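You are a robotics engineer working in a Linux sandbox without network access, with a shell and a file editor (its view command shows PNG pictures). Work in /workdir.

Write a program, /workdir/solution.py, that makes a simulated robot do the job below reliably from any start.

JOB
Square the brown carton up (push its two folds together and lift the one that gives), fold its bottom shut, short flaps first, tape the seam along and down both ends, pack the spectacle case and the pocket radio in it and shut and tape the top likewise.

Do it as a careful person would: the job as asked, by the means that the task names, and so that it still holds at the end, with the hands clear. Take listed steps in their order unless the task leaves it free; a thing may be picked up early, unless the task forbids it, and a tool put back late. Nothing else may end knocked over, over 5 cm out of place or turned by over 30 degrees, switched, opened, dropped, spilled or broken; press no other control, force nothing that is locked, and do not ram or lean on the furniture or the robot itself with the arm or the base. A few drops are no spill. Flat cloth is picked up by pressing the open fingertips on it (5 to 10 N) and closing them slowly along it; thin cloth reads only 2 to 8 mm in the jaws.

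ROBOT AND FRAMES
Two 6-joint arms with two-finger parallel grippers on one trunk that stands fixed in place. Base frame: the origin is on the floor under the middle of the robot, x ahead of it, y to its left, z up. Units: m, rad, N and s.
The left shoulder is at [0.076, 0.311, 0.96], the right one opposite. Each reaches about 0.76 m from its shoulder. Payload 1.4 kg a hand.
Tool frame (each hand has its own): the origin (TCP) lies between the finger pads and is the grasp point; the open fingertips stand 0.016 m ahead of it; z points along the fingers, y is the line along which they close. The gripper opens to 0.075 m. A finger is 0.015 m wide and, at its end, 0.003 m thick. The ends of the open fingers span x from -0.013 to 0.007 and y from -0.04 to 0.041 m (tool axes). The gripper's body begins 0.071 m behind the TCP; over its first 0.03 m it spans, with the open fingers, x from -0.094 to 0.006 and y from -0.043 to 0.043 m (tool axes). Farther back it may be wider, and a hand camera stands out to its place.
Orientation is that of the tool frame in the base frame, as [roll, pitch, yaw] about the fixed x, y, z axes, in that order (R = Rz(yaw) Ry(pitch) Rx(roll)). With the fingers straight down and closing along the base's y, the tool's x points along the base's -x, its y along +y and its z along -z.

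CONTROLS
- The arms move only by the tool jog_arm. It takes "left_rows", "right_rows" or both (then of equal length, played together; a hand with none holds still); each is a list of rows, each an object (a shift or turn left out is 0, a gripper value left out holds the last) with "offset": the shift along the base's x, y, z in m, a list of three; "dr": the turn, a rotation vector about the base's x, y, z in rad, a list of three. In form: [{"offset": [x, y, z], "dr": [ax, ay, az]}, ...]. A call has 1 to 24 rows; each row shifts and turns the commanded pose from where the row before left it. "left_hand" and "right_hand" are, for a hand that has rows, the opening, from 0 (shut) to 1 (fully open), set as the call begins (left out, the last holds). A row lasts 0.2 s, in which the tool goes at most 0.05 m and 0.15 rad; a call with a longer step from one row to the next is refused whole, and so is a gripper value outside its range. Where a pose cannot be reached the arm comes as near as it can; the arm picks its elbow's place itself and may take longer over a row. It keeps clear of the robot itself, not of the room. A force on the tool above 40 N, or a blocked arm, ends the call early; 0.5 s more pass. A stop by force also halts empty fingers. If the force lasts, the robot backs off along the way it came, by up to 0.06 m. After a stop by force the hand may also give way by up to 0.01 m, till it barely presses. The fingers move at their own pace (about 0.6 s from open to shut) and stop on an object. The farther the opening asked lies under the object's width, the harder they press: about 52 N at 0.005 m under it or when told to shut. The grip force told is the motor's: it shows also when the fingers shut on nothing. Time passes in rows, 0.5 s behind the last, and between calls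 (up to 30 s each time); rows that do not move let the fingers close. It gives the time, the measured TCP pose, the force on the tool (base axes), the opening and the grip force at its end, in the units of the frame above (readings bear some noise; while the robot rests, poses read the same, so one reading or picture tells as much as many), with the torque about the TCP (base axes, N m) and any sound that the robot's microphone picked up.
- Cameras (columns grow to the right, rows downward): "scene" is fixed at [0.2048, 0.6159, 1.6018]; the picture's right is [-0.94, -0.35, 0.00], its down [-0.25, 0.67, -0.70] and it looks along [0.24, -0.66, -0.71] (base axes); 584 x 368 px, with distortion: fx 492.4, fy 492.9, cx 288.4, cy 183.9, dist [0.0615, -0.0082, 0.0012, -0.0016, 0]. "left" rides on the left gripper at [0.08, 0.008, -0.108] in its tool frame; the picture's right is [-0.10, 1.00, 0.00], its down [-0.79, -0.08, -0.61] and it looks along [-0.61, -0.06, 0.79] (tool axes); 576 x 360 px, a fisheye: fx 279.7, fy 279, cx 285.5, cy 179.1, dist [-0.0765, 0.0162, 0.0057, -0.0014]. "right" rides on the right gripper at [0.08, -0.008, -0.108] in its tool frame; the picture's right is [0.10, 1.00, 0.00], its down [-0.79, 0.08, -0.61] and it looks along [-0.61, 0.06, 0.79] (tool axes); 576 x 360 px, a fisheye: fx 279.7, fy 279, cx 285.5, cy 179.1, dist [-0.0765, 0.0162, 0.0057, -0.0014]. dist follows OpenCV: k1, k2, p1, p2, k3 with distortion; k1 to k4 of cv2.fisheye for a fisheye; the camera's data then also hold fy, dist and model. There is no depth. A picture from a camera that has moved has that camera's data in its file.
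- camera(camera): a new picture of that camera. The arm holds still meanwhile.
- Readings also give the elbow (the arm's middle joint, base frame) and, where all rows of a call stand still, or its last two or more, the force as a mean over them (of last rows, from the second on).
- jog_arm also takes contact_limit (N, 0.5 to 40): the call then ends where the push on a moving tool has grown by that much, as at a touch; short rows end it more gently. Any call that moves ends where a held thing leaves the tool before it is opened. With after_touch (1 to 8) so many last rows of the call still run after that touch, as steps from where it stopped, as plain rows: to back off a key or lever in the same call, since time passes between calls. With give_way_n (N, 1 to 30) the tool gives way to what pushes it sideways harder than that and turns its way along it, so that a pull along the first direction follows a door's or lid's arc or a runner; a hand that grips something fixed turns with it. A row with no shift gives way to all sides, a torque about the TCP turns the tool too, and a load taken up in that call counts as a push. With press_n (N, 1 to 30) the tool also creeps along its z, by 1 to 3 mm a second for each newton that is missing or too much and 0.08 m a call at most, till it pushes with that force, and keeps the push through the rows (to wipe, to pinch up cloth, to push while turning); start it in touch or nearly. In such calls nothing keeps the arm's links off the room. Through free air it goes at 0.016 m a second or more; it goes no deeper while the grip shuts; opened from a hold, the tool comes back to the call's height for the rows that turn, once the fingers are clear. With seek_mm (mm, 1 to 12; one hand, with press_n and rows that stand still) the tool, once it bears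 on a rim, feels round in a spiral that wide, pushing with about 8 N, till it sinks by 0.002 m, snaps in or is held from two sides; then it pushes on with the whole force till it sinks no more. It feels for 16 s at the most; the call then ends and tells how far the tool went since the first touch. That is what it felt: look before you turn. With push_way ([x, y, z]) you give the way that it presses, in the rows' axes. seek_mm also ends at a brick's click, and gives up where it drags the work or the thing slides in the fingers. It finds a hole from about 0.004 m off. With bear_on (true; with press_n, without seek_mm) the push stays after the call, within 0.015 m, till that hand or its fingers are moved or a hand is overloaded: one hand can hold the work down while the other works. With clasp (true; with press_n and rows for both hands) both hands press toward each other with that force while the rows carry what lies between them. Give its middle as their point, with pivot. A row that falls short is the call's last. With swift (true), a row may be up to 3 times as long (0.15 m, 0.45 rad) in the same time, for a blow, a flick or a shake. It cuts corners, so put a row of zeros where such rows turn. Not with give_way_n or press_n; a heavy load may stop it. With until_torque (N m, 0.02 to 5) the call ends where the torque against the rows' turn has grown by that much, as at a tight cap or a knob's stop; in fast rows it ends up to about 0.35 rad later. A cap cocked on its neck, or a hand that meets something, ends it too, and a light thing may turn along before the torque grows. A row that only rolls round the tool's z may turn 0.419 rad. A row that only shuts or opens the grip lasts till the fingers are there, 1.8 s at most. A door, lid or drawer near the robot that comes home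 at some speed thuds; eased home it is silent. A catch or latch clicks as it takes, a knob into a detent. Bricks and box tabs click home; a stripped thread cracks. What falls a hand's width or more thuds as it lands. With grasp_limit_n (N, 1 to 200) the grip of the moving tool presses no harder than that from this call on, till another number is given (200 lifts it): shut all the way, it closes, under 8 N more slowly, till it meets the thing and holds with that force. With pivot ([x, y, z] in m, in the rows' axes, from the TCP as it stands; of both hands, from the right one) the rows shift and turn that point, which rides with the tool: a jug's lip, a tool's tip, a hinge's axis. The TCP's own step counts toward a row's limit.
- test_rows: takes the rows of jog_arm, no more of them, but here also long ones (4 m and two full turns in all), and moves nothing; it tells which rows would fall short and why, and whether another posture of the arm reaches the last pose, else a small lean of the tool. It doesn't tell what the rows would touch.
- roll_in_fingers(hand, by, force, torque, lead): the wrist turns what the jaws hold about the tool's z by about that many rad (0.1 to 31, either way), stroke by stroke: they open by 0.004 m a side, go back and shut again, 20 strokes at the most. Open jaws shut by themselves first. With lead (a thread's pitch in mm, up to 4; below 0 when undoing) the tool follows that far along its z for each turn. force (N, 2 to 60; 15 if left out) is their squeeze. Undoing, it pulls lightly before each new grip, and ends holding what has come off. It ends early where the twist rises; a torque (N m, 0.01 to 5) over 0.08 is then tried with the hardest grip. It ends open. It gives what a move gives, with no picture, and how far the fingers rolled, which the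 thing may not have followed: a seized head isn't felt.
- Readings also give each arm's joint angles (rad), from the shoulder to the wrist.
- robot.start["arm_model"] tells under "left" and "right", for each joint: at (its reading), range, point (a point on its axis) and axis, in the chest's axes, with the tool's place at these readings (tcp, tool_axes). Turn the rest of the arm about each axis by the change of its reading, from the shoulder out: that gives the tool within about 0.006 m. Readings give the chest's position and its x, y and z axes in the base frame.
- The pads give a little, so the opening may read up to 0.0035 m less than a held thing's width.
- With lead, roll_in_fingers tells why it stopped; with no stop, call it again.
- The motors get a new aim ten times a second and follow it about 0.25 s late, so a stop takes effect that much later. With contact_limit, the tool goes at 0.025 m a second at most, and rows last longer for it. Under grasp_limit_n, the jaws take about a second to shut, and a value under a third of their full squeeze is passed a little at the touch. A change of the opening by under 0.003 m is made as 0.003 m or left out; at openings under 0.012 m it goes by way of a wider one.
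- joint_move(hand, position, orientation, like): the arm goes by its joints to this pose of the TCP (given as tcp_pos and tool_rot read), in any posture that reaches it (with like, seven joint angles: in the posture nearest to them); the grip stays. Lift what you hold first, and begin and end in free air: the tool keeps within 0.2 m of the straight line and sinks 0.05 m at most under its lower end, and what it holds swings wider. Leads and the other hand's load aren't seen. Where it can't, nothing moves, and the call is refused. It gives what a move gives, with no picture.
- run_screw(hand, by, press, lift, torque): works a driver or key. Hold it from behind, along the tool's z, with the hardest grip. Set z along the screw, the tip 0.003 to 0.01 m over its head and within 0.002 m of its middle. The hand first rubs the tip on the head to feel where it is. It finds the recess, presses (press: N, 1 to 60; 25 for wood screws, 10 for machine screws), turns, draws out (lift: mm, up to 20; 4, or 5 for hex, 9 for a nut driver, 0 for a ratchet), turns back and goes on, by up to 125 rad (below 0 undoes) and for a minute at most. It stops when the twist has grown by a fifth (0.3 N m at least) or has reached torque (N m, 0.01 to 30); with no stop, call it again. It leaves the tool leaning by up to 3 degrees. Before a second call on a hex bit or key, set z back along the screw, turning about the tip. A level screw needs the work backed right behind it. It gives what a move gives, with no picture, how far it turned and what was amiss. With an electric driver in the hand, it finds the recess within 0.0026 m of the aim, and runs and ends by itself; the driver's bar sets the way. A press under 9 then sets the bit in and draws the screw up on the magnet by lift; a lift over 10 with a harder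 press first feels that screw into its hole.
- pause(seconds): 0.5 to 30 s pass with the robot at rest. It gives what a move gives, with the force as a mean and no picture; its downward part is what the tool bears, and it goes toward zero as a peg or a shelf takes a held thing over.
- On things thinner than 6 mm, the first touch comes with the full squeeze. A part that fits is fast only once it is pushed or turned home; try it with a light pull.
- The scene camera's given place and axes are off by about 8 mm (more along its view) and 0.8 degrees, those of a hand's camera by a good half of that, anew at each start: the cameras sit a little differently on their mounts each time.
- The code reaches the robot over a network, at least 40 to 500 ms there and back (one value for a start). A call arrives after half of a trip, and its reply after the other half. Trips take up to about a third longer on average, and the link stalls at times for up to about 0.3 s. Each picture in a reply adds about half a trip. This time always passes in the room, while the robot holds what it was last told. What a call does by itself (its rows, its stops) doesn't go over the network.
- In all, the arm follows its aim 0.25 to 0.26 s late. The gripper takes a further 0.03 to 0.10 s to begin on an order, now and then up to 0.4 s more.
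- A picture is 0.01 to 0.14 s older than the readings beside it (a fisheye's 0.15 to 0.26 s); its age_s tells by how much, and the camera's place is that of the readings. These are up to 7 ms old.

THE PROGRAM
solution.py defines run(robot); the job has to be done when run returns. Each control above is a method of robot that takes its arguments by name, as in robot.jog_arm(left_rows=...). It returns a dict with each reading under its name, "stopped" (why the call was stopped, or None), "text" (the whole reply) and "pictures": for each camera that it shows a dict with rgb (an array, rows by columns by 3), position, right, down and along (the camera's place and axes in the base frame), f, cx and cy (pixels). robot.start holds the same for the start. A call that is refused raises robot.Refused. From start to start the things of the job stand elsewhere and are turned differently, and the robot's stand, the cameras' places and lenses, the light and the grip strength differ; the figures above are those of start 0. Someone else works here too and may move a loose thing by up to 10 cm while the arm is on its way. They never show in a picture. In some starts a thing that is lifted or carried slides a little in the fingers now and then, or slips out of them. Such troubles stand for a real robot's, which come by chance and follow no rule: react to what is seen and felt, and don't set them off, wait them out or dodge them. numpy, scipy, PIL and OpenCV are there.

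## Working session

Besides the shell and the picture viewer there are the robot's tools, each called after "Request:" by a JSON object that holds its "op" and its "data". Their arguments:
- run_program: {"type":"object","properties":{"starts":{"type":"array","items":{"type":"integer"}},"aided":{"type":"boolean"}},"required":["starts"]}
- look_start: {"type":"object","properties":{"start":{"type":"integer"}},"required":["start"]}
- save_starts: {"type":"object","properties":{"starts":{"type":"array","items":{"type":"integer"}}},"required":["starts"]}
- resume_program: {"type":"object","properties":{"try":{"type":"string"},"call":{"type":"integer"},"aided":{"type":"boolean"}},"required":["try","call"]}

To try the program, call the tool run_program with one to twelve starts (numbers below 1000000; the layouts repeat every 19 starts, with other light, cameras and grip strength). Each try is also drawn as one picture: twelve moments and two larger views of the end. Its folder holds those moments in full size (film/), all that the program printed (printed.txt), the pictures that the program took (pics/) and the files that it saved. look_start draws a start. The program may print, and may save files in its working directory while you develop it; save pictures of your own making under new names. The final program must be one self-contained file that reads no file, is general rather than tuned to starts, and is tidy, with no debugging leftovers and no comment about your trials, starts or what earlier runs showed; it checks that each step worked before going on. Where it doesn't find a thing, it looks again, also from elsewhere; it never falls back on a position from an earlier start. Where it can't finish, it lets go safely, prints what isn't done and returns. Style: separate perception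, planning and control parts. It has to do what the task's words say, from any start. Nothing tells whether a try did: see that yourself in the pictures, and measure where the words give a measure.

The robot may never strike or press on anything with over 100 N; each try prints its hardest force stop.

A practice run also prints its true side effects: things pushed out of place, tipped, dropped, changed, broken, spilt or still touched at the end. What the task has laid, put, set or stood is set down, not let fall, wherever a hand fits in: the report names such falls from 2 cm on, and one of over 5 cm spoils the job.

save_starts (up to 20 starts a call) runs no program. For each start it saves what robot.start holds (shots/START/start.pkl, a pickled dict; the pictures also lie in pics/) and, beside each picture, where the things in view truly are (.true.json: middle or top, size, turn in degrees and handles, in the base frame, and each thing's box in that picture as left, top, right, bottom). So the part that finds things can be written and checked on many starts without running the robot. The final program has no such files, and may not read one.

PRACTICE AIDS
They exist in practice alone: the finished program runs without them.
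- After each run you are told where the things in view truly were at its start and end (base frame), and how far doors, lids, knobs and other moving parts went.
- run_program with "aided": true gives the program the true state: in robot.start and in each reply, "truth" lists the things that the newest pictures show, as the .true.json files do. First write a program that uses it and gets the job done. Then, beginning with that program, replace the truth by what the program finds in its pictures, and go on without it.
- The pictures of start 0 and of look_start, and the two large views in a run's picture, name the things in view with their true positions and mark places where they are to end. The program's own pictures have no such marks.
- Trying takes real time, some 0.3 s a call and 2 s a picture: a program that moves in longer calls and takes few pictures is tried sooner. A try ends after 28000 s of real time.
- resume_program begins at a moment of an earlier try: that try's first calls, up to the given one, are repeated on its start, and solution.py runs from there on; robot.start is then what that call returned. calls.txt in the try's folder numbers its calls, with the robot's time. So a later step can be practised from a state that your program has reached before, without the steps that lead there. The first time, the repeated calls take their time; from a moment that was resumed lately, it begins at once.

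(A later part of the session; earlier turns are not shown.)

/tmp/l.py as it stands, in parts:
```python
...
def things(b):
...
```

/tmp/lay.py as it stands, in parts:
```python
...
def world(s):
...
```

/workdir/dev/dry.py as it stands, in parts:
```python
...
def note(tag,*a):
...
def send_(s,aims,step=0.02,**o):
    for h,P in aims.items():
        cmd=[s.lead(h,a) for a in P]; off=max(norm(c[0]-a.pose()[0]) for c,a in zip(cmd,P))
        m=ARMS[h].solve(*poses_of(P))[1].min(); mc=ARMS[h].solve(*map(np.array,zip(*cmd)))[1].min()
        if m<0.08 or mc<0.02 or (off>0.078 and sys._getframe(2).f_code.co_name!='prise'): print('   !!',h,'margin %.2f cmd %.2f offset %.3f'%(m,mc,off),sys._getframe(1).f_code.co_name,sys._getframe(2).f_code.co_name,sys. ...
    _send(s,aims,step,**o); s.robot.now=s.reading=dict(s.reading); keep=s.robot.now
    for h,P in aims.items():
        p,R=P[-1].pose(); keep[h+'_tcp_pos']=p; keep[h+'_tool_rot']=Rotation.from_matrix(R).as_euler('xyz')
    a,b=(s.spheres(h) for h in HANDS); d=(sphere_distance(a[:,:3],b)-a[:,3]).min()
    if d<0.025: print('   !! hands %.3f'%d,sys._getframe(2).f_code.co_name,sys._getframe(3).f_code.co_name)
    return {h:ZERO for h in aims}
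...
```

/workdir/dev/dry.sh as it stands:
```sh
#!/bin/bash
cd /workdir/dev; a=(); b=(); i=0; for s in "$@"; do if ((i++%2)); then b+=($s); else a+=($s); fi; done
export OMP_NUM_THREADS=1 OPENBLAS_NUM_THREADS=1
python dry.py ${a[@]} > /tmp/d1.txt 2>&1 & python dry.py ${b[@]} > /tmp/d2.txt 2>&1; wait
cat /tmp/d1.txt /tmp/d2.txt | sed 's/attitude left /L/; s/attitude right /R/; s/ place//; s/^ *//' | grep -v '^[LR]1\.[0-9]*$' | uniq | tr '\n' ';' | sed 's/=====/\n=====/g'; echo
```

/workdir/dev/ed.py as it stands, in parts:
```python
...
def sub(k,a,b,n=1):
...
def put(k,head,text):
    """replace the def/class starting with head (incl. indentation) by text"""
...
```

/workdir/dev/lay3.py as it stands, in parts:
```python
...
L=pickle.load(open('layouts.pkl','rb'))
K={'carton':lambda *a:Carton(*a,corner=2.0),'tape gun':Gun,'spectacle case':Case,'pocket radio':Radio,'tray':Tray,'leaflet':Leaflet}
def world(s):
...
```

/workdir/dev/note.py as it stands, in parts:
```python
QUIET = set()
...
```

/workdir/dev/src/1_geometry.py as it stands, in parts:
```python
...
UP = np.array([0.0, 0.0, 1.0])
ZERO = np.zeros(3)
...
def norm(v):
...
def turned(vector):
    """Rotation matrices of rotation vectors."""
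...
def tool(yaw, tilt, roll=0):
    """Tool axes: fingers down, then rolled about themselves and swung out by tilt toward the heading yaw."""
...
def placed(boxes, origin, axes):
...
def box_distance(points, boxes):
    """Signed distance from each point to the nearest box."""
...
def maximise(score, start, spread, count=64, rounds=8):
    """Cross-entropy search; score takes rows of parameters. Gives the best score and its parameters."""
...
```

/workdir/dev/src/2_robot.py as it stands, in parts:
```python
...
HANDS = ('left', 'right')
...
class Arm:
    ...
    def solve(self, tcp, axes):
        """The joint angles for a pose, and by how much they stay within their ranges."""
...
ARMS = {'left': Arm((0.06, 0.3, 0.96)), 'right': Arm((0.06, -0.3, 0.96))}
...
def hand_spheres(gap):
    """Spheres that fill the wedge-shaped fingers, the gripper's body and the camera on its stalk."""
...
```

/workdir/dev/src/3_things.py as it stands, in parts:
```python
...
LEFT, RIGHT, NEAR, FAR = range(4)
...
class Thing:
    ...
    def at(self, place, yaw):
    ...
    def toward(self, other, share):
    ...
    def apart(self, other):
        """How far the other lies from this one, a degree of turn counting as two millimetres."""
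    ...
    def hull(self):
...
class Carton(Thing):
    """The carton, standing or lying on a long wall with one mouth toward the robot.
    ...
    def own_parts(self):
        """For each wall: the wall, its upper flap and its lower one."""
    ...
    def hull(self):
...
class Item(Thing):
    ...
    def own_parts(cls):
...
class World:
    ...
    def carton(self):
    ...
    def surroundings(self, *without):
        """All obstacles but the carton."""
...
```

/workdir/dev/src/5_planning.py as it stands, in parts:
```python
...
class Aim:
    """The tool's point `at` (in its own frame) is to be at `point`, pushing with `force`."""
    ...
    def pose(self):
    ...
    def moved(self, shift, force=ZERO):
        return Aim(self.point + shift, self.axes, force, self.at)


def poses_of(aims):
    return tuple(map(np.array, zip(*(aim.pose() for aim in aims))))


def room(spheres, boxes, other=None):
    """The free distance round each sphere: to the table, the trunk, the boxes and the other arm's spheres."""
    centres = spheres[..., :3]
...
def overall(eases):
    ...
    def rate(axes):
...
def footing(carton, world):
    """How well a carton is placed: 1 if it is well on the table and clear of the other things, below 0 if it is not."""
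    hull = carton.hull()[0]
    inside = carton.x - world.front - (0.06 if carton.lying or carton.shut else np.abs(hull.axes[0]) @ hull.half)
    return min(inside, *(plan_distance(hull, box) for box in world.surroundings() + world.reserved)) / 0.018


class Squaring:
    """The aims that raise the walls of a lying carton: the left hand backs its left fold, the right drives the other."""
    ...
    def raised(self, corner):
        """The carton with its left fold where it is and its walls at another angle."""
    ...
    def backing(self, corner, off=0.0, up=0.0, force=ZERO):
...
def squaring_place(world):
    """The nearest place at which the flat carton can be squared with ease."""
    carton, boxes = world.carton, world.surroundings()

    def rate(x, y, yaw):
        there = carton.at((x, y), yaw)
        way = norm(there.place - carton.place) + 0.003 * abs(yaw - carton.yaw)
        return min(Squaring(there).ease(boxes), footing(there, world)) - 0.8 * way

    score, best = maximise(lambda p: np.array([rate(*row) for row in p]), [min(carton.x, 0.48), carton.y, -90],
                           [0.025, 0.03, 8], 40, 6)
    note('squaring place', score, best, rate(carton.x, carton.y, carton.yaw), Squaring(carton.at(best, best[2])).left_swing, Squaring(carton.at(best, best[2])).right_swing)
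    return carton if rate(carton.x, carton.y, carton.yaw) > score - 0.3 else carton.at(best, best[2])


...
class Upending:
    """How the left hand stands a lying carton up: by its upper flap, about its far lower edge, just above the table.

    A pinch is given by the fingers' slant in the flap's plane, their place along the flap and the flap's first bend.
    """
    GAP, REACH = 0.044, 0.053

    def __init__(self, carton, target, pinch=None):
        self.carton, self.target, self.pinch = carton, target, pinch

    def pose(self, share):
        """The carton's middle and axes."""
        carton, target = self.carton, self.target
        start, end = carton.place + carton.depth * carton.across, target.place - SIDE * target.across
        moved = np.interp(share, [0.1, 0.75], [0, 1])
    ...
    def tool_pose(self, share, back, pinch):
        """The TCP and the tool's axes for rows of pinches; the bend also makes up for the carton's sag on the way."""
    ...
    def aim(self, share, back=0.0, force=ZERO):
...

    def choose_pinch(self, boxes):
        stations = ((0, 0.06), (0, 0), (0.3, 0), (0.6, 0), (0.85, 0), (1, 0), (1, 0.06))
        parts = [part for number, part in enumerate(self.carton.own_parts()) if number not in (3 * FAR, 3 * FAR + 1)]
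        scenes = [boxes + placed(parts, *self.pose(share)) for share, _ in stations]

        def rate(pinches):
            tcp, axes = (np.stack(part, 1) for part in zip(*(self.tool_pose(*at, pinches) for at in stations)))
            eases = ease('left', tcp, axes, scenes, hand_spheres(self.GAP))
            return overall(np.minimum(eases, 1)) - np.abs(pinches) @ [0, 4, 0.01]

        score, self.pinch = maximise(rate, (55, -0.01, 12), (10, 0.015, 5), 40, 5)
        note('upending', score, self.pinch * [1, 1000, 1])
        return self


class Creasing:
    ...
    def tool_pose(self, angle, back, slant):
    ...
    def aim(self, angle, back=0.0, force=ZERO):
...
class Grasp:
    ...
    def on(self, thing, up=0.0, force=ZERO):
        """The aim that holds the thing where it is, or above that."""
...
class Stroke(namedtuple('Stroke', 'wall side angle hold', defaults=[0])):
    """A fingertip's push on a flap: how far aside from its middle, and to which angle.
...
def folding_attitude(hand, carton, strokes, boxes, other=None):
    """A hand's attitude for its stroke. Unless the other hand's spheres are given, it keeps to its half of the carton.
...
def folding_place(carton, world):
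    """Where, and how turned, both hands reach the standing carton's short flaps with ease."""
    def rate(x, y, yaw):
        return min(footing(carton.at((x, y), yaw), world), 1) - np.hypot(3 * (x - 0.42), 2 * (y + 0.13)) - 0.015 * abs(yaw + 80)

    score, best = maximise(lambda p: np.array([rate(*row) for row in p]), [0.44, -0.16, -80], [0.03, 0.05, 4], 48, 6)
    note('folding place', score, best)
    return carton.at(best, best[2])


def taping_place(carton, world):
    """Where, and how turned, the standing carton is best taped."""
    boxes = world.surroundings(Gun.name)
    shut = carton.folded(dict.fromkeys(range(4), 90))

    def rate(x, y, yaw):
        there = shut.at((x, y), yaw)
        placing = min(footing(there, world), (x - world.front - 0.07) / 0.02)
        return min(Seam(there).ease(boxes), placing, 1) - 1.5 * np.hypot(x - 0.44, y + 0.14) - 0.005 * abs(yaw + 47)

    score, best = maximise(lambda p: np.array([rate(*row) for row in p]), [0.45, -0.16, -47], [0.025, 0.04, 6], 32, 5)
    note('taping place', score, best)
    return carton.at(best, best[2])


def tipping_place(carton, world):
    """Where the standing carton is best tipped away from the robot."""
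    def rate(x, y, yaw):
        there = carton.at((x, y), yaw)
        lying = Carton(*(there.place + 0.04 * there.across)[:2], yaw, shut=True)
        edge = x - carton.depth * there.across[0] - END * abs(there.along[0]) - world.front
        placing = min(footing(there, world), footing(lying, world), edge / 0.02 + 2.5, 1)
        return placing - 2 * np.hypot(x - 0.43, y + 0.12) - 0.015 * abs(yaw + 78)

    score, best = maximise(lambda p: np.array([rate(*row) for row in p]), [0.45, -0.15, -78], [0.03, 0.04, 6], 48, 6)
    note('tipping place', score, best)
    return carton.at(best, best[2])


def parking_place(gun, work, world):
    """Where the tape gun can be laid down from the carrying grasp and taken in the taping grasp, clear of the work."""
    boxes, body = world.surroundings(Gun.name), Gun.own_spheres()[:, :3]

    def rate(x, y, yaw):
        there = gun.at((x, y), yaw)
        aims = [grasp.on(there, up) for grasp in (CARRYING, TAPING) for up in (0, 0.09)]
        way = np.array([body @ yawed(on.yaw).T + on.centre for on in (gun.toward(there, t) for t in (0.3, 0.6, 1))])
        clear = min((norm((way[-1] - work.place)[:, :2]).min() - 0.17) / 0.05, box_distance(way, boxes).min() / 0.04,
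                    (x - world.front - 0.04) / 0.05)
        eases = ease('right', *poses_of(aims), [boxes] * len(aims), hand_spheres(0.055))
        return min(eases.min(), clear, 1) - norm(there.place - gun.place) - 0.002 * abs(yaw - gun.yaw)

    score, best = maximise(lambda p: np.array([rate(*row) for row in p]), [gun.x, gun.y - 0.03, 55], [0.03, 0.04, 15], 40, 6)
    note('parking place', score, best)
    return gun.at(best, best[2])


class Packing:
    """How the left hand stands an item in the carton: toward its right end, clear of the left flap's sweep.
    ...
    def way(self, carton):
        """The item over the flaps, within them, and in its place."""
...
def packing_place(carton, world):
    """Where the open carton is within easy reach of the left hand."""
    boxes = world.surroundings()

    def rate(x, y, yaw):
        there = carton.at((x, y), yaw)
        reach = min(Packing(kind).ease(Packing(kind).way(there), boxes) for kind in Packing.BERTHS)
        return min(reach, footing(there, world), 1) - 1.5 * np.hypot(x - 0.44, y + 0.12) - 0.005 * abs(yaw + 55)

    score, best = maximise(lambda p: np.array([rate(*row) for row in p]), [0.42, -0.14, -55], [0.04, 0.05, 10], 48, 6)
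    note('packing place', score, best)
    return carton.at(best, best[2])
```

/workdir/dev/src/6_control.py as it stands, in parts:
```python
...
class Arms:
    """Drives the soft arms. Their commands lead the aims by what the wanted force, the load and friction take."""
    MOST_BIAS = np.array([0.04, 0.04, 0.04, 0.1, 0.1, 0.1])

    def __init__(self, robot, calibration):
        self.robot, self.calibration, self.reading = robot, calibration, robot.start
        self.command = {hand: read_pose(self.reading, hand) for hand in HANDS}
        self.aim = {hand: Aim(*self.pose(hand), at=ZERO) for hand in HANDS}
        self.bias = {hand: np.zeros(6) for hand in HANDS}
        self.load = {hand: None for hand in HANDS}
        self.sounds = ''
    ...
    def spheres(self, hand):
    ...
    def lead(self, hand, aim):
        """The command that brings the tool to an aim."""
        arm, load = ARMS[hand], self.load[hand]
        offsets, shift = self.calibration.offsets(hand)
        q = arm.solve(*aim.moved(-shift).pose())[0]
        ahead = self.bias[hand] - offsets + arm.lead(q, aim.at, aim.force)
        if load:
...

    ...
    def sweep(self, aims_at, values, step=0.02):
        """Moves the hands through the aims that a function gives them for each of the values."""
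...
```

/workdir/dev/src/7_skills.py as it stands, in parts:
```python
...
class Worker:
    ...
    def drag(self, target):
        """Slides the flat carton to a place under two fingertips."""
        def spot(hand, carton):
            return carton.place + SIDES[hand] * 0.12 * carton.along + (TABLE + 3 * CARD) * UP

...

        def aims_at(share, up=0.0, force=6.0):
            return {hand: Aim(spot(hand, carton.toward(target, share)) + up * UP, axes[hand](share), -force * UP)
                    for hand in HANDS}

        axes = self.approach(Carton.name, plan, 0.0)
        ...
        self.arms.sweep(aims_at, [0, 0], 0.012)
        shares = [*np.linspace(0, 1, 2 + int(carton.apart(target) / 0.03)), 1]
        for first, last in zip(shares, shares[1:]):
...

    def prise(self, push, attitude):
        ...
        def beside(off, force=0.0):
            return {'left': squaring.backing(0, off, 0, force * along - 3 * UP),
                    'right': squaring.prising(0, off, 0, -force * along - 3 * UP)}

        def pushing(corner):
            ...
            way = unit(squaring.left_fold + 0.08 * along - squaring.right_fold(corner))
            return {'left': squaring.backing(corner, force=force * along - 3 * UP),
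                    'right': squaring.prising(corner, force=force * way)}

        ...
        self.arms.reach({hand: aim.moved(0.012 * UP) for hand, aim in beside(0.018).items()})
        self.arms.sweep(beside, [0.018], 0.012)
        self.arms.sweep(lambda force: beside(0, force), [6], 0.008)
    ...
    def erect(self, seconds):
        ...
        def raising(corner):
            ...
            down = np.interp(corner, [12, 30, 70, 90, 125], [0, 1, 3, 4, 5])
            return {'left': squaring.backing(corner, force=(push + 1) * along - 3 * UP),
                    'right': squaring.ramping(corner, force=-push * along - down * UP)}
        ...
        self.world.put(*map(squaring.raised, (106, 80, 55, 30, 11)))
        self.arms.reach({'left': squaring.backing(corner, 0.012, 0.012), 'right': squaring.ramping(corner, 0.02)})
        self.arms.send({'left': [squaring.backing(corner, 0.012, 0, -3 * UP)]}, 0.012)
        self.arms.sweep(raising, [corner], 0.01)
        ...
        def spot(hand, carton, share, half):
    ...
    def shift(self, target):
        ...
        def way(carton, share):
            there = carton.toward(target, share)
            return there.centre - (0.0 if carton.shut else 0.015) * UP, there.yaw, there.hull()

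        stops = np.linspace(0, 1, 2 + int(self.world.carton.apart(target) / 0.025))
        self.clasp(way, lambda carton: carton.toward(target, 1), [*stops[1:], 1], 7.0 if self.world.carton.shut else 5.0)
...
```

View /tmp/lay.png

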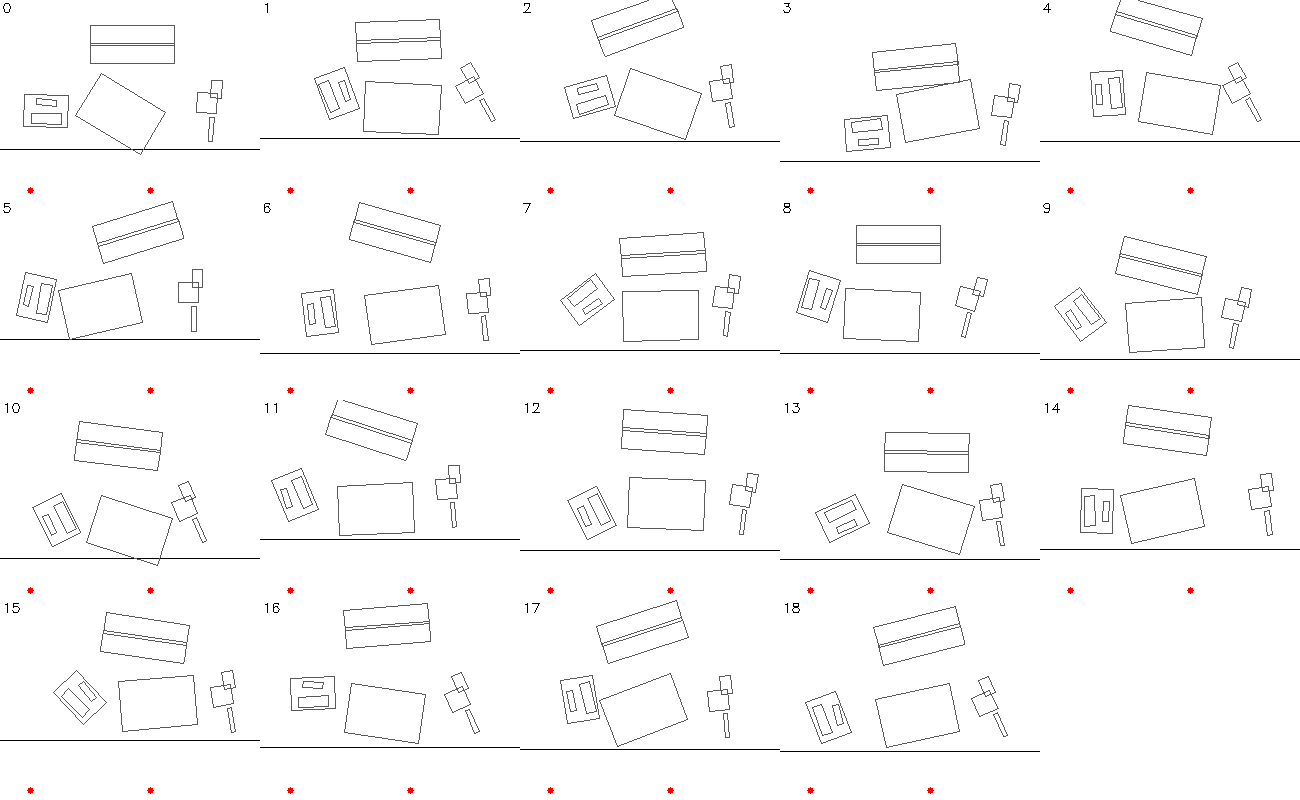

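```bash
cd /workdir/dev; cat > /tmp/e.py <<'EOF'
from ed import *
sub(5,'''        return Aim(self.point + shift, self.axes, force, self.at)
''','''        return Aim(self.point + shift, self.axes, force, self.at)

    def bearable(self, hand, most):
        """The aim with no more force than a command that leads by `most` gives; a longer lead counts as a block."""
        arm = ARMS[hand]
        q = arm.solve(*self.pose())[0]
        lead = norm(arm.pose(q + arm.lead(q, self.at, self.force))[0] - arm.pose(q)[0])
        return self.moved(ZERO, self.force * most / max(lead, most))
''')
sub(6,"arm.lead(q, aim.at, aim.force)","arm.lead(q, aim.at, aim.bearable(hand, self.MOST_LEAD).force)")
sub(6,"    MOST_BIAS = np.array([0.04, 0.04, 0.04, 0.1, 0.1, 0.1])","    MOST_BIAS, MOST_LEAD = np.array([0.04, 0.04, 0.04, 0.1, 0.1, 0.1]), 0.115")
sub(7,'''            return {hand: Aim(spot(hand, carton.toward(target, share)) + up * UP, axes[hand](share), -force * UP)
                    for hand in HANDS}
''','''            there = carton.toward(target, share)
            return {hand: Aim(spot(hand, there) + up * UP, axes[hand](share), -force * UP).bearable(hand, 0.055)
                    for hand in HANDS}
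''')
sub(7,"SIDES[hand] * 0.12 * carton.along","{'left': -0.145, 'right': 0.12}[hand] * carton.along")
sub(7,"int(carton.apart(target) / 0.03)), 1]","int(carton.apart(target) / 0.02)), 1]")
sub(7,"{'left': squaring.backing(0, off, 0, force * along - 3 * UP),","{'left': squaring.backing(0, off, 0, 1.5 * force * along - 6 * UP),")
sub(7,"squaring.backing(corner, force=force * along - 3 * UP)","squaring.backing(corner, force=force * along - 6 * UP)")
sub(7,"squaring.backing(corner, force=(push + 1) * along - 3 * UP)","squaring.backing(corner, force=(push + 1) * along - np.interp(corner, [45, 90], [6, 3]) * UP)")
sub(7,"squaring.backing(corner, 0.012, 0, -3 * UP)]}, 0.012)","squaring.backing(corner, 0.015, 0, -6 * UP)]}, 0.01)")
sub(7,"squaring.backing(corner, 0.012, 0.012), 'right'","squaring.backing(corner, 0.015, 0.012), 'right'")
sub(7,"self.arms.sweep(beside, [0.018], 0.012)","self.arms.sweep(beside, [0.018], 0.01)")
sub(5,'''        way = norm(there.place - carton.place) + 0.003 * abs(yaw - carton.yaw)
        return min(Squaring(there).ease(boxes), footing(there, world)) - 0.8 * way
''','''        squaring, way = Squaring(there), norm(there.place - carton.place) + 0.003 * abs(yaw - carton.yaw)
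        upending = Upending(squaring.raised(90), standing).ease(np.array([Upending.PINCH]), boxes, 3)[0]
        return min(squaring.ease(boxes), footing(there, world), upending + 0.2) - 0.8 * way
''')
sub(5,"    carton, boxes = world.carton, world.surroundings()\n\n    def rate(x, y, yaw):\n        there = carton.at((x, y), yaw)\n        squaring,","    carton, boxes = world.carton, world.surroundings()\n    standing = folding_place(Carton(0, 0, 0, lying=False), world)\n\n    def rate(x, y, yaw):\n        there = carton.at((x, y), yaw)\n        squaring,")
sub(5,"    GAP, REACH = 0.044, 0.053\n","    GAP, REACH, PINCH = 0.044, 0.053, (56, -0.01, 17)\n")
put(5,"    def choose_pinch(self",'''
    def ease(self, pinches, boxes, count=None):
        """How easy each of the pinches is, over the whole way or its first stations."""
        stations = ((0, 0.06), (0, 0), (0.3, 0), (0.6, 0), (0.85, 0), (1, 0), (1, 0.06))[:count]
        parts = [part for number, part in enumerate(self.carton.own_parts()) if number not in (3 * FAR, 3 * FAR + 1)]
        scenes = [boxes + placed(parts, *self.pose(share)) for share, _ in stations]
        tcp, axes = (np.stack(part, 1) for part in zip(*(self.tool_pose(*at, pinches) for at in stations)))
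        return overall(np.minimum(ease('left', tcp, axes, scenes, hand_spheres(self.GAP)), 1))

    def choose_pinch(self, boxes):
        score, self.pinch = maximise(lambda pinches: self.ease(pinches, boxes) - np.abs(pinches) @ [0, 4, 0.01],
                                     self.PINCH, (10, 0.015, 5), 40, 5)
        note('upending', score, self.pinch * [1, 1000, 1])
        return self
''')
EOF
PYTHONPATH=. python /tmp/e.py; sed -i "s/off>0.078 and/off>0.095 and/" dry.py; time ./dry.sh $(seq 0 18)
```

```text
===== 0;[folding the ] R0.475;[folding the ] strokes 0.475;[folding the ] L0.465;[folding the ] R0.475;[folding the ] strokes 0.465;[folding the ] creasing 0.4 76;The carton is packed and taped.;409 calls 2954 rows 124 pictures 27 s;
===== 2;[folding the ] L-0.0422;[folding the ] strokes -0.0422;!! left margin 0.63 cmd 0.70 offset 0.098 press_shut tape seal;TROUBLE taping the bot ['tape', 'run_tape', 'go', 'travel'];FAIL SystemError('the left hand finds no way to [ 0.53 -0.02  0.93]') ['persist:139', 'note:9'];140 calls 1115 rows 56 pictures 13 s;
===== 4;!! left margin 0.01 cmd 0.01 offset 0.001 let_go fold_bottom persist;!! left margin 0.03 cmd 0.03 offset 0.000 travel go approach;TROUBLE laying the tap ['move_gun', 'take_', 'take', 'approach', 'go', 'travel'];FAIL SystemError('the right hand finds no way to [ 0.52 -0.61  0.84]') ['persist:139', 'note:9'];95 calls 856 rows 42 pictures 12 s;
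===== 6;!! hands 0.024 track roll;[folding the ] R0.475;[folding the ] strokes 0.475;[folding the ] L0.465;[folding the ] R0.475;[folding the ] strokes 0.465;[folding the ] creasing 0.4 76;The carton is packed and taped.;402 calls 2874 rows 118 pictures 26 s;
===== 8;[folding the ] R0.475;[folding the ] strokes 0.475;[folding the ] L0.465;[folding the ] R0.475;[folding the ] strokes 0.465;[folding the ] creasing 0.4 76;The carton is packed and taped.;409 calls 2898 rows 124 pictures 27 s;
===== 10;[folding the ] R0.475;[folding the ] strokes 0.475;[folding the ] L0.465;[folding the ] R0.475;[folding the ] strokes 0.465;[folding the ] creasing 0.4 76;The carton is packed and taped.;399 calls 2810 rows 118 pictures 26 s;
===== 12;!! right margin 0.08 cmd 0.08 offset 0.000 travel go survey;!! left margin 0.06 cmd 0.06 offset 0.000 travel go run_tape;[folding the ] R0.459;[folding the ] strokes 0.459;[folding the ] L0.449;[folding the ] R0.459;[folding the ] strokes 0.449;[taping the t] steadying 0.296 (-0.097 0.0907 -35.7 54.5 30.4);!! hands 0.022 track roll;!! hands 0.017 cut_tape tape;The carton is packed and taped.;410 calls 2983 rows 124 pictures 29 s;
===== 14;TROUBLE laying the tap ['move_gun', 'take_', 'take', 'approach', 'go', 'travel'];FAIL SystemError('the right hand finds no way to [ 0.45 -0.69  0.84]') ['persist:139', 'note:9'];95 calls 843 rows 42 pictures 11 s;
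===== 16;!! hands 0.024 track roll;!! hands 0.023 track roll;[packing the ] packing for (-1.31 -2.22);TROUBLE packing the po ['pack', 'take_', 'take', 'approach', 'go', 'travel'];FAIL SystemError('the left hand finds no way to [0.63 0.19 0.85]') ['persist:139', 'note:9'];230 calls 1748 rows 80 pictures 16 s;
===== 18;[folding the ] R0.475;[folding the ] strokes 0.475;[folding the ] L0.465;[folding the ] R0.475;[folding the ] strokes 0.465;[folding the ] creasing 0.4 76;The carton is packed and taped.;409 calls 2928 rows 124 pictures 27 s;
===== 1;[standing it ] upending 0.458 (71.7 -8.75 13);[folding the ] L-0.0412;[folding the ] strokes -0.0412;[folding the ] L0.464;[folding the ] strokes 0.464;!! left margin 0.04 cmd 0.04 offset 0.000 let_go fold_bottom persist;!! left margin 0.08 cmd 0.08 offset 0.000 travel go approach;TROUBLE laying the tap ['move_gun', 'take_', 'take', 'approach', 'go', 'travel'];FAIL SystemError('the right hand finds no way to [ 0.52 -0.68  0.84]') ['persist:139', 'note:9'];97 calls 864 rows 42 pictures 12 s;
===== 3;!! right margin 0.07 cmd 0.07 offset 0.000 travel go stand_by;[folding the ] L-0.16;[folding the ] strokes -0.16;[folding the ] L0.409;[folding the ] strokes 0.409;!! left margin 0.04 cmd 0.04 offset 0.000 let_go fold_bottom persist;!! left margin 0.55 cmd 0.61 offset 0.115 press_shut tape seal;!! left margin 0.06 cmd 0.06 offset 0.000 travel go run_tape;[standing it ] packing -0.535 (0.312 -0.202 -39.5);!! left margin -0.08 cmd 0.01 offset 0.033 sweep track reach;!! left margin 0.08 cmd 0.08 offset 0.008 sweep track reach;!! left margin 0.03 cmd 0.03 offset 0.000 lay pack <lambda>;!! left margin -0.08 cmd 0.01 offset 0.038 pack <lambda> persist;!! left margin -0.08 cmd 0.01 offset 0.033 sweep track reach;!! left margin 0.06 cmd 0.06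 offset 0.000 lay pack <lambda>;!! left margin -0.08 cmd 0.01 offset 0.040 pack <lambda> persist;[folding the ] L0.342;[folding the ] L-0.114;[folding the ] R0.442;[folding the ] strokes -0.114;[folding the ] L0.407;[folding the ] R0.442;[folding the ] strokes 0.407;!! left margin 0.51 cmd 0.57 offset 0.113 press_shut tape seal;[taping the t] steadying -0.228 (-0.127 0.0727 -25.7 65.2 43.3);!! hands 0.024 track roll;The carton is packed and taped.;411 calls 2952 rows 124 pictures 28 s;
===== 5;[standing it ] upending 0.426 (61.1 -9.62 18.4);!! left margin 0.06 cmd 0.06 offset 0.000 travel go approach;!! left margin 0.02 cmd 0.02 offset 0.000 let_go fold_bottom persist;!! left margin 0.04 cmd 0.04 offset 0.000 travel go approach;!! left margin 0.08 cmd 0.08 offset 0.000 travel go run_tape;[folding the ] R0.483;[folding the ] strokes 0.483;[folding the ] L0.491;[folding the ] R0.483;[folding the ] strokes 0.483;[folding the ] creasing 0.496 76;The carton is packed and taped.;412 calls 2922 rows 124 pictures 28 s;
===== 7;!! right margin 0.06 cmd 0.06 offset 0.000 travel go survey;[folding the ] R0.475;[folding the ] strokes 0.475;[folding the ] L0.465;[folding the ] R0.475;[folding the ] strokes 0.465;[folding the ] creasing 0.4 76;The carton is packed and taped.;407 calls 2942 rows 124 pictures 27 s;
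===== 9;[folding the ] R0.475;[folding the ] strokes 0.475;[folding the ] L0.465;[folding the ] R0.475;[folding the ] strokes 0.465;[folding the ] creasing 0.4 76;[taping the t] steadying 0.173 (-0.14 0.0677 -32.4 57.9 47.6);!! hands 0.012 track roll;!! hands 0.006 cut_tape tape;The carton is packed and taped.;406 calls 2923 rows 124 pictures 27 s;
===== 11;[standing it ] upending 0.482 (61 -14.5 18.1);!! left margin 0.07 cmd 0.07 offset 0.000 travel go approach;!! left margin 0.02 cmd 0.02 offset 0.000 let_go fold_bottom persist;!! left margin 0.04 cmd 0.04 offset 0.000 travel go approach;!! left margin 0.08 cmd 0.08 offset 0.000 travel go run_tape;[folding the ] R0.483;[folding the ] strokes 0.483;[folding the ] L0.491;[folding the ] R0.483;[folding the ] strokes 0.483;[folding the ] creasing 0.496 76;The carton is packed and taped.;402 calls 2828 rows 118 pictures 27 s;
===== 13;!! right margin 0.07 cmd 0.07 offset 0.000 travel go stand_by;[folding the ] R0.462;[folding the ] strokes 0.462;[folding the ] L0.469;[folding the ] R0.462;[folding the ] strokes 0.462;[folding the ] creasing 0.4 76;[taping the t] steadying 0.446 (-0.116 0.0913 -36.7 54.9 35.8);!! hands 0.018 track roll;!! hands 0.013 cut_tape tape;The carton is packed and taped.;412 calls 2954 rows 124 pictures 28 s;
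===== 15;[standing it ] upending 0.409 (74.8 -6.51 8.63);[folding the ] L-0.0412;[folding the ] strokes -0.0412;[folding the ] L-0.0437;[folding the ] strokes -0.0437;TROUBLE laying the tap ['move_gun', 'take_', 'take', 'approach', 'go', 'travel'];FAIL SystemError('the right hand finds no way to [ 0.47 -0.7   0.84]') ['persist:139', 'note:9'];97 calls 847 rows 42 pictures 11 s;
===== 17;[folding the ] R0.475;[folding the ] strokes 0.475;[folding the ] L0.465;[folding the ] R0.475;[folding the ] strokes 0.465;[folding the ] creasing 0.4 76;The carton is packed and taped.;409 calls 2934 rows 124 pictures 27 s;
real	3m35.461s
user	6m58.575s
sys	0m7.826s
```

```bash
cd /workdir/dev; cat > /tmp/a.py <<'EOF'
exec(open('/workdir/dev/lay3.py').read())
top=int(sys.argv[1]); QUIET|={'attitude','strokes'}
print('top' if top else 'bottom')
for yaw in (-95,-80,-65):
  for x in (.38,.42,.46,.50):
    row=[]
    for y in (-.08,-.13,-.18,-.23):
        c=Carton(x,y,yaw,lying=False,shut=bool(top))
        ch=[{'left': Stroke(LEFT, side, 157), 'right': Stroke(RIGHT, -0.033, 106, 6)} if top else {'left': Stroke(LEFT, side, 154), 'right': Stroke(RIGHT, side, 154)} for side in (-0.04,0)]
        l=[folding_attitude('left',c,s,[])[1] for s in ch]; r=folding_attitude('right',c,ch[0],[])[1]
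        row.append('%5.2f/%5.2f|%5.2f'%(*l,r))
    print(yaw,x,'  '.join(row),flush=True)
EOF
export OMP_NUM_THREADS=1 OPENBLAS_NUM_THREADS=1; python /tmp/a.py 0 > /tmp/o1 & python /tmp/a.py 1 > /tmp/o2; wait; cat /tmp/o1 /tmp/o2
cat > /tmp/a.py <<'EOF'
exec(open('/workdir/dev/lay3.py').read())
QUIET|={'folding place','taping place','packing place','tipping place','parking place'}
for s in (1,2,3,4,5,9,12,13,15):
    W=world(s); a=folding_place(Carton(0,0,0,lying=False),W); b=taping_place(a,W); c=tipping_place(replace(a,shut=True),W); d=packing_place(replace(a,shut=True),W); e=folding_place(d,W); f=taping_place(e,W)
    print(s,*['(%.2f %.2f %d)'%(t.x,t.y,t.yaw) for t in (a,b,c,d,e,f)])
EOF
python /tmp/a.py
```

```text
bottom
-95 0.38  0.81/ 0.60| 0.84   0.79/ 0.60| 0.85   0.60/ 0.58| 0.82  -0.04/ 0.57| 0.84
-95 0.42  0.81/ 0.63| 0.84   0.64/ 0.60| 0.83   0.51/ 0.58| 0.84  -0.04/ 0.50| 0.84
-95 0.46  0.64/ 0.62| 0.84   0.53/ 0.62| 0.84  -0.05/ 0.57| 0.83  -0.04/-0.05| 0.84
-95 0.5 -0.07/ 0.63| 0.82  -0.05/ 0.59| 0.84  -0.05/-0.05| 0.83  -0.05/-0.05| 0.82
-80 0.38  0.71/ 0.56| 0.83   0.67/ 0.50| 0.83   0.64/ 0.50| 0.84   0.50/ 0.51| 0.60
-80 0.42  0.73/ 0.56| 0.84   0.69/ 0.54| 0.84   0.58/ 0.54| 0.83  -0.04/ 0.45| 0.62
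-80 0.46  0.77/ 0.58| 0.83   0.57/ 0.55| 0.82  -0.04/ 0.52| 0.79  -0.04/-0.04| 0.66
-80 0.5  0.62/ 0.60| 0.72  -0.04/ 0.58| 0.76  -0.04/ 0.42| 0.77  -0.04/-0.04| 0.65
-65 0.38  0.62/ 0.50| 0.83   0.60/ 0.50| 0.70   0.58/ 0.48| 0.42   0.49/ 0.45|-0.35
-65 0.42  0.64/ 0.50| 0.81   0.58/ 0.50| 0.64   0.58/ 0.50| 0.42  -0.04/ 0.32| 0.03
-65 0.46  0.62/ 0.53| 0.76   0.61/ 0.50| 0.61  -0.04/ 0.49| 0.40  -0.04/-0.04| 0.09
-65 0.5  0.66/ 0.51| 0.62  -0.04/ 0.50| 0.57  -0.04/ 0.33|-0.36  -0.04/-0.04|-0.35
top
-95 0.38  0.73/ 0.57| 0.47   0.69/ 0.54| 0.49   0.63/ 0.51| 0.57   0.51/ 0.49| 0.46
-95 0.42  0.77/ 0.58| 0.47   0.72/ 0.56| 0.49   0.57/ 0.54| 0.52   0.11/ 0.51| 0.46
-95 0.46  0.73/ 0.57| 0.47   0.56/ 0.57| 0.57   0.06/ 0.55| 0.46  -0.11/ 0.37| 0.47
-95 0.5  0.57/ 0.61| 0.58   0.40/ 0.58| 0.52  -0.12/ 0.50| 0.47  -0.15/ 0.12| 0.43
-80 0.38  0.61/ 0.47| 0.58   0.58/ 0.44| 0.48   0.55/ 0.43| 0.46   0.49/ 0.43| 0.45
-80 0.42  0.65/ 0.49| 0.47   0.60/ 0.47| 0.46   0.55/ 0.45| 0.51  -0.10/ 0.43| 0.45
-80 0.46  0.67/ 0.52| 0.55   0.60/ 0.48| 0.52   0.52/ 0.46| 0.45  -0.09/ 0.35| 0.45
-80 0.5  0.64/ 0.53| 0.48   0.55/ 0.51| 0.46  -0.12/ 0.49| 0.44  -0.12/-0.09| 0.46
-65 0.38  0.49/ 0.42| 0.46   0.48/ 0.41| 0.46   0.46/ 0.40| 0.44   0.46/ 0.38| 0.43
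-65 0.42  0.54/ 0.43| 0.46   0.48/ 0.43| 0.44   0.48/ 0.40| 0.44   0.40/ 0.36| 0.41
-65 0.46  0.55/ 0.45| 0.46   0.49/ 0.42| 0.45   0.50/ 0.43| 0.40   0.21/ 0.23| 0.29
-65 0.5  0.56/ 0.45| 0.39   0.51/ 0.43| 0.37   0.30/ 0.39| 0.33  -0.07/-0.07| 0.32
1 (0.47 -0.19 -80) (0.51 -0.20 -47) (0.45 -0.19 -78) (0.43 -0.09 -54) (0.43 -0.19 -79) (0.47 -0.16 -56)
2 (0.46 -0.17 -80) (0.50 -0.17 -48) (0.43 -0.12 -77) (0.42 -0.07 -54) (0.42 -0.13 -79) (0.46 -0.14 -56)
3 (0.43 -0.23 -80) (0.46 -0.25 -51) (0.45 -0.23 -78) (0.31 -0.20 -39) (0.43 -0.23 -80) (0.48 -0.24 -59)
4 (0.45 -0.14 -80) (0.49 -0.14 -47) (0.43 -0.12 -77) (0.42 -0.07 -55) (0.42 -0.13 -80) (0.46 -0.14 -56)
5 (0.47 -0.12 -80) (0.51 -0.13 -46) (0.43 -0.12 -77) (0.43 -0.06 -54) (0.43 -0.13 -79) (0.49 -0.14 -50)
9 (0.42 -0.13 -80) (0.44 -0.14 -46) (0.43 -0.12 -78) (0.40 -0.08 -54) (0.42 -0.13 -80) (0.45 -0.13 -59)
12 (0.42 -0.16 -79) (0.46 -0.18 -47) (0.44 -0.16 -77) (0.37 -0.12 -46) (0.42 -0.16 -80) (0.46 -0.17 -57)
13 (0.42 -0.13 -79) (0.44 -0.15 -47) (0.43 -0.13 -77) (0.39 -0.10 -54) (0.42 -0.13 -79) (0.47 -0.14 -56)
15 (0.46 -0.22 -80) (0.50 -0.20 -48) (0.43 -0.19 -77) (0.42 -0.09 -46) (0.43 -0.18 -80) (0.47 -0.18 -55)
```

```bash
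cd /workdir/dev; cat > /tmp/a.py <<'EOF'
exec(open('/workdir/dev/lay3.py').read())
def best(hand,thing,point,axes,boxes,gap,tilts=None):
    def rate(p):
        A=thing.axes@turned(np.radians(p[:,:1]*[1,0,0]+p[:,1:2]*[0,0,1]))@axes
        P=thing.centre+thing.axes@point+np.array([[0,0,0],[0,0,.07]])
        e=ease(hand,P[None]+0*A[:,None,0],np.repeat(A[:,None],2,1),[boxes]*2,hand_spheres(gap)).min(-1)
        return np.minimum(e,.7)-norm(p)/60
    s,p=maximise(rate,[0,0],[10,10],40,6); return '%5.2f(%3d %3d)'%(s+norm(p)/60,*p)
for s in range(19):
    W=world(s); g=W.things['tape gun']
    print(s,'gun',*[best('right',g,np.array([.02,0,0]),tool(0,t),W.surroundings('tape gun'),.05) for t in (5,20,32,42)],'| back',*[best('right',g,np.array([.0,0,0]),tool(0,t),W.surroundings('tape gun'),.05) for t in (-15,)],end=' ')
    for n in ('spectacle case','pocket radio'):
        it=W.things[n]; print('|',max(best('left',it,Packing(type(it),t).grasp.point,Packing(type(it),t).grasp.axes,W.surroundings(n),it.width+.02).replace('-','!',0) for t in (0,180)) if 0 else [best('left',it,Packing(type(it),t).grasp.point,Packing(type(it),t).grasp.axes,W.surroundings(n),it.width+.02) for t in (0,180)],end=' ')
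    print()
EOF
python /tmp/a.py | tr -d "[]',"
```

```text
0 gun  0.70( -3   0)  0.70(  0   0)  0.70(  0   0)  0.70(  0   0) | back  0.70(-15  19) |  0.70( -1  -4)  0.70( -3   1) |  0.70( -3  -1)  0.70(  0   0) 
1 gun  0.70(-27   5)  0.70(-20  -2)  0.70(-15  -5)  0.70(-11  -5) | back  0.16(-23  17) |  0.70( -3   0)  0.20(-11  35) |  0.70(-12  -5)  0.24(-30  35) 
2 gun  0.70(-20   5)  0.70( -3   0)  0.70(  0   0)  0.70(  0   0) | back  0.26(-21  22) |  0.42( -7 -32)  0.70( -3   0) |  0.70(-22 -29)  0.70( -7   2) 
3 gun  0.70(-16   4)  0.70(  0   0)  0.70(  0   0)  0.70(  0   0) | back  0.35(-20  22) |  0.70( -2   0)  0.40( -3 -32) |  0.70(  0   0) -0.20(-10 -23) 
4 gun  0.70(-19   3)  0.70(-10  -1)  0.70( -4  -1)  0.70(  0   0) | back  0.56(-17  22) | -1.09( 17  30)  0.56( -1   0) | -1.48( 11  34)  0.70(  0   0) 
5 gun  0.70( -4   0)  0.70(  0   0)  0.70(  0   0)  0.70(  0   0) | back  0.60(-16  24) | -1.70( 12 -23)  0.70( -3   0) | -1.60(  0 -24)  0.70(  0   0) 
6 gun  0.70(-15   3)  0.70( -2   0)  0.70(  0   0)  0.70(  0   0) | back  0.55(-17  23) | -0.17( -3  35)  0.70( -3   1) | -0.52( -8  39)  0.70(  0   0) 
7 gun  0.70( -9   2)  0.70(  0   0)  0.70(  0   0)  0.70(  0   0) | back  0.48(-18  24) |  0.70( -3   0) -0.59( 10 -36) |  0.70(  0   0) -0.33(  7 -41) 
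8 gun  0.70(  0   0)  0.70(  0   0)  0.70(  0   0)  0.70(  0   0) | back  0.66(-15  26) |  0.70( -3   0) -1.57( -4 -22) |  0.70(  0   0) -1.77( -7 -18) 
9 gun  0.70(  0   0)  0.70(  0   0)  0.70(  0   0)  0.70(  0   0) | back  0.70( -6   3) |  0.66( -5  32)  0.70( -3   1) |  0.27(-10  36)  0.70(  0   0) 
10 gun  0.70(  0   0)  0.70(  0   0)  0.70(  0   0)  0.70(  0   0) | back  0.70( -1   0) |  0.70(  2   0)  0.63(  5  29) |  0.70(  0   0)  0.25( 12  33) 
11 gun  0.70(-11   2)  0.70(  0   0)  0.70(  0   0)  0.70(  0   0) | back  0.45(-18  25) |  0.70(  3   0) -0.78( -6  39) |  0.70(  0   0) -1.64(  1  21) 
12 gun  0.70(-28  13)  0.70( -9   0)  0.70(  0   0)  0.70(  0   0) | back -0.23(-26  25) |  0.70(  3   1)  0.27(  0  26) |  0.70(  0   0)  0.49(  1  35) 
13 gun  0.70( -4   0)  0.70(  0   0)  0.70(  0   0)  0.70(  0   0) | back  0.70(-13   8) |  0.70( -3   0)  0.43( -3 -32) |  0.70(  0   0) -0.05(-10 -28) 
14 gun  0.70(-24   5)  0.70(-12   0)  0.70( -2   0)  0.70(  0   0) | back  0.15(-22  20) |  0.70( -2   0) -0.83( 12  33) |  0.70(  0   0) -1.71(  2  15) 
15 gun  0.70(-28   9)  0.70(-17   0)  0.70( -8  -2)  0.70( -1   0) | back  0.07(-23  24) |  0.70( -1   0)  0.70( -7  14) |  0.70(-17  -6)  0.70(-29  18) 
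16 gun  0.70( -7   0)  0.70(  0   0)  0.70(  0   0)  0.70(  0   0) | back  0.70(-15   7) |  0.70(  2   0)  0.70(  2  -8) |  0.70( 12   7)  0.70( 19 -11) 
17 gun  0.70( -2   0)  0.70(  0   0)  0.70(  0   0)  0.70(  0   0) | back  0.70(-15  11) |  0.70(  2   0) -0.34(-10  35) |  0.70(  0   0) -0.86( -4  42) 
18 gun  0.70( -8   1)  0.70( -1   0)  0.70(  0   0)  0.70(  0   0) | back  0.70(-14   7) |  0.70( -2   0) -0.14( 14  32) |  0.70(  0   0) -0.22(  5  33) 
```

```bash
cd /workdir/dev; cat > /tmp/e.py <<'EOF'
from ed import *
sub(5,"(0.06 if carton.lying or carton.shut else np.abs(hull.axes[0]) @ hull.half)","(0.06 if carton.lying or carton.shut else np.abs(hull.axes[0]) @ hull.half - 0.025)")
EOF
PYTHONPATH=. python /tmp/e.py; cat > /tmp/a.py <<'EOF'
exec(open('/workdir/dev/lay3.py').read())
W=world(3)
for kind in (Case,Radio):
  for tilt in (30,38,44,50):
    P=Packing(kind); P.grasp=replace(P.grasp,axes=tool(0,tilt)); c=Carton(.42,-.1,-55,lying=False,shut=True)
    def clear(aim,sh):
        q=ARMS['left'].solve(*aim.pose())[0]; S=ARMS['left'].spheres(q,sh); d=box_distance(S[:,:3],c.parts())-S[:,3]; return '%d@%d'%(1000*d.min(),d.argmin())
    st=P.way(c); print(kind.__name__,tilt,[clear(P.grasp.on(s),hand_spheres(kind.width+.01)) for s in st],end=' ')
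    for x,y,yaw in ((.42,-.22,-55),(.42,-.22,-70),(.36,-.22,-55),(.36,-.22,-70),(.33,-.21,-60),(.33,-.2,-75)):
        c=Carton(x,y,yaw,lying=False,shut=True); print('| %.1f'%footing(c,W),np.round(ARMS['left'].solve(*poses_of([P.grasp.on(s) for s in P.way(c)]))[1],2),end='')
    print()
print(len(hand_spheres(0)))
EOF
python /tmp/a.py
```

```text
Case 30 ['47@3', '20@9', '-12@16'] | -0.7 [-0.74 -1.01 -0.81]| -0.2 [-0.74 -0.99 -0.77]| -0.9 [-0.46 -0.72 -0.5 ]| -0.5 [-0.44 -0.68 -0.46]| -1.6 [-0.23 -0.49 -0.26]| -1.5 [-0.14 -0.37 -0.13]
Case 38 ['46@3', '19@9', '0@16'] | -0.7 [-0.4  -0.68 -0.49]| -0.2 [-0.41 -0.66 -0.47]| -0.9 [-0.11 -0.38 -0.18]| -0.5 [-0.1  -0.35 -0.15]| -1.6 [ 0.11 -0.15  0.06]| -1.5 [ 0.19 -0.08  0.17]
Case 44 ['46@3', '14@34', '1@21'] | -0.7 [-0.15 -0.43 -0.27]| -0.2 [-0.17 -0.43 -0.26]| -0.9 [ 0.14 -0.13  0.04]| -0.5 [ 0.14 -0.11  0.06]| -1.6 [0.36 0.1  0.28]| -1.5 [0.43 0.19 0.38]
Case 50 ['34@34', '9@34', '0@21'] | -0.7 [ 0.1  -0.2  -0.08]| -0.2 [ 0.07 -0.2  -0.08]| -0.9 [0.39 0.11 0.25]| -0.5 [0.39 0.12 0.26]| -1.6 [0.61 0.34 0.49]| -1.5 [0.67 0.42 0.58]
Radio 30 ['67@2', '24@2', '-13@17'] | -0.7 [-0.47 -1.08 -0.83]| -0.2 [-0.52 -1.1  -0.86]| -0.9 [-0.18 -0.77 -0.51]| -0.5 [-0.21 -0.79 -0.53]| -1.6 [ 0.03 -0.55 -0.28]| -1.5 [ 0.06 -0.49 -0.21]
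Radio 38 ['67@2', '27@2', '0@16'] | -0.7 [-0.13 -0.74 -0.51]| -0.2 [-0.19 -0.77 -0.53]| -0.9 [ 0.16 -0.43 -0.19]| -0.5 [ 0.13 -0.45 -0.2 ]| -1.6 [ 0.37 -0.21  0.04]| -1.5 [ 0.39 -0.15  0.11]
Radio 44 ['66@2', '27@34', '5@20'] | -0.7 [ 0.12 -0.49 -0.28]| -0.2 [ 0.06 -0.52 -0.3 ]| -0.9 [ 0.41 -0.19  0.04]| -0.5 [ 0.38 -0.2   0.03]| -1.6 [0.62 0.04 0.27]| -1.5 [0.65 0.1  0.34]
Radio 50 ['66@2', '16@34', '4@20'] | -0.7 [ 0.37 -0.26 -0.08]| -0.2 [ 0.31 -0.28 -0.09]| -0.9 [0.66 0.05 0.25]| -0.5 [0.63 0.04 0.24]| -1.6 [0.87 0.28 0.48]| -1.5 [0.9  0.34 0.56]
37
```

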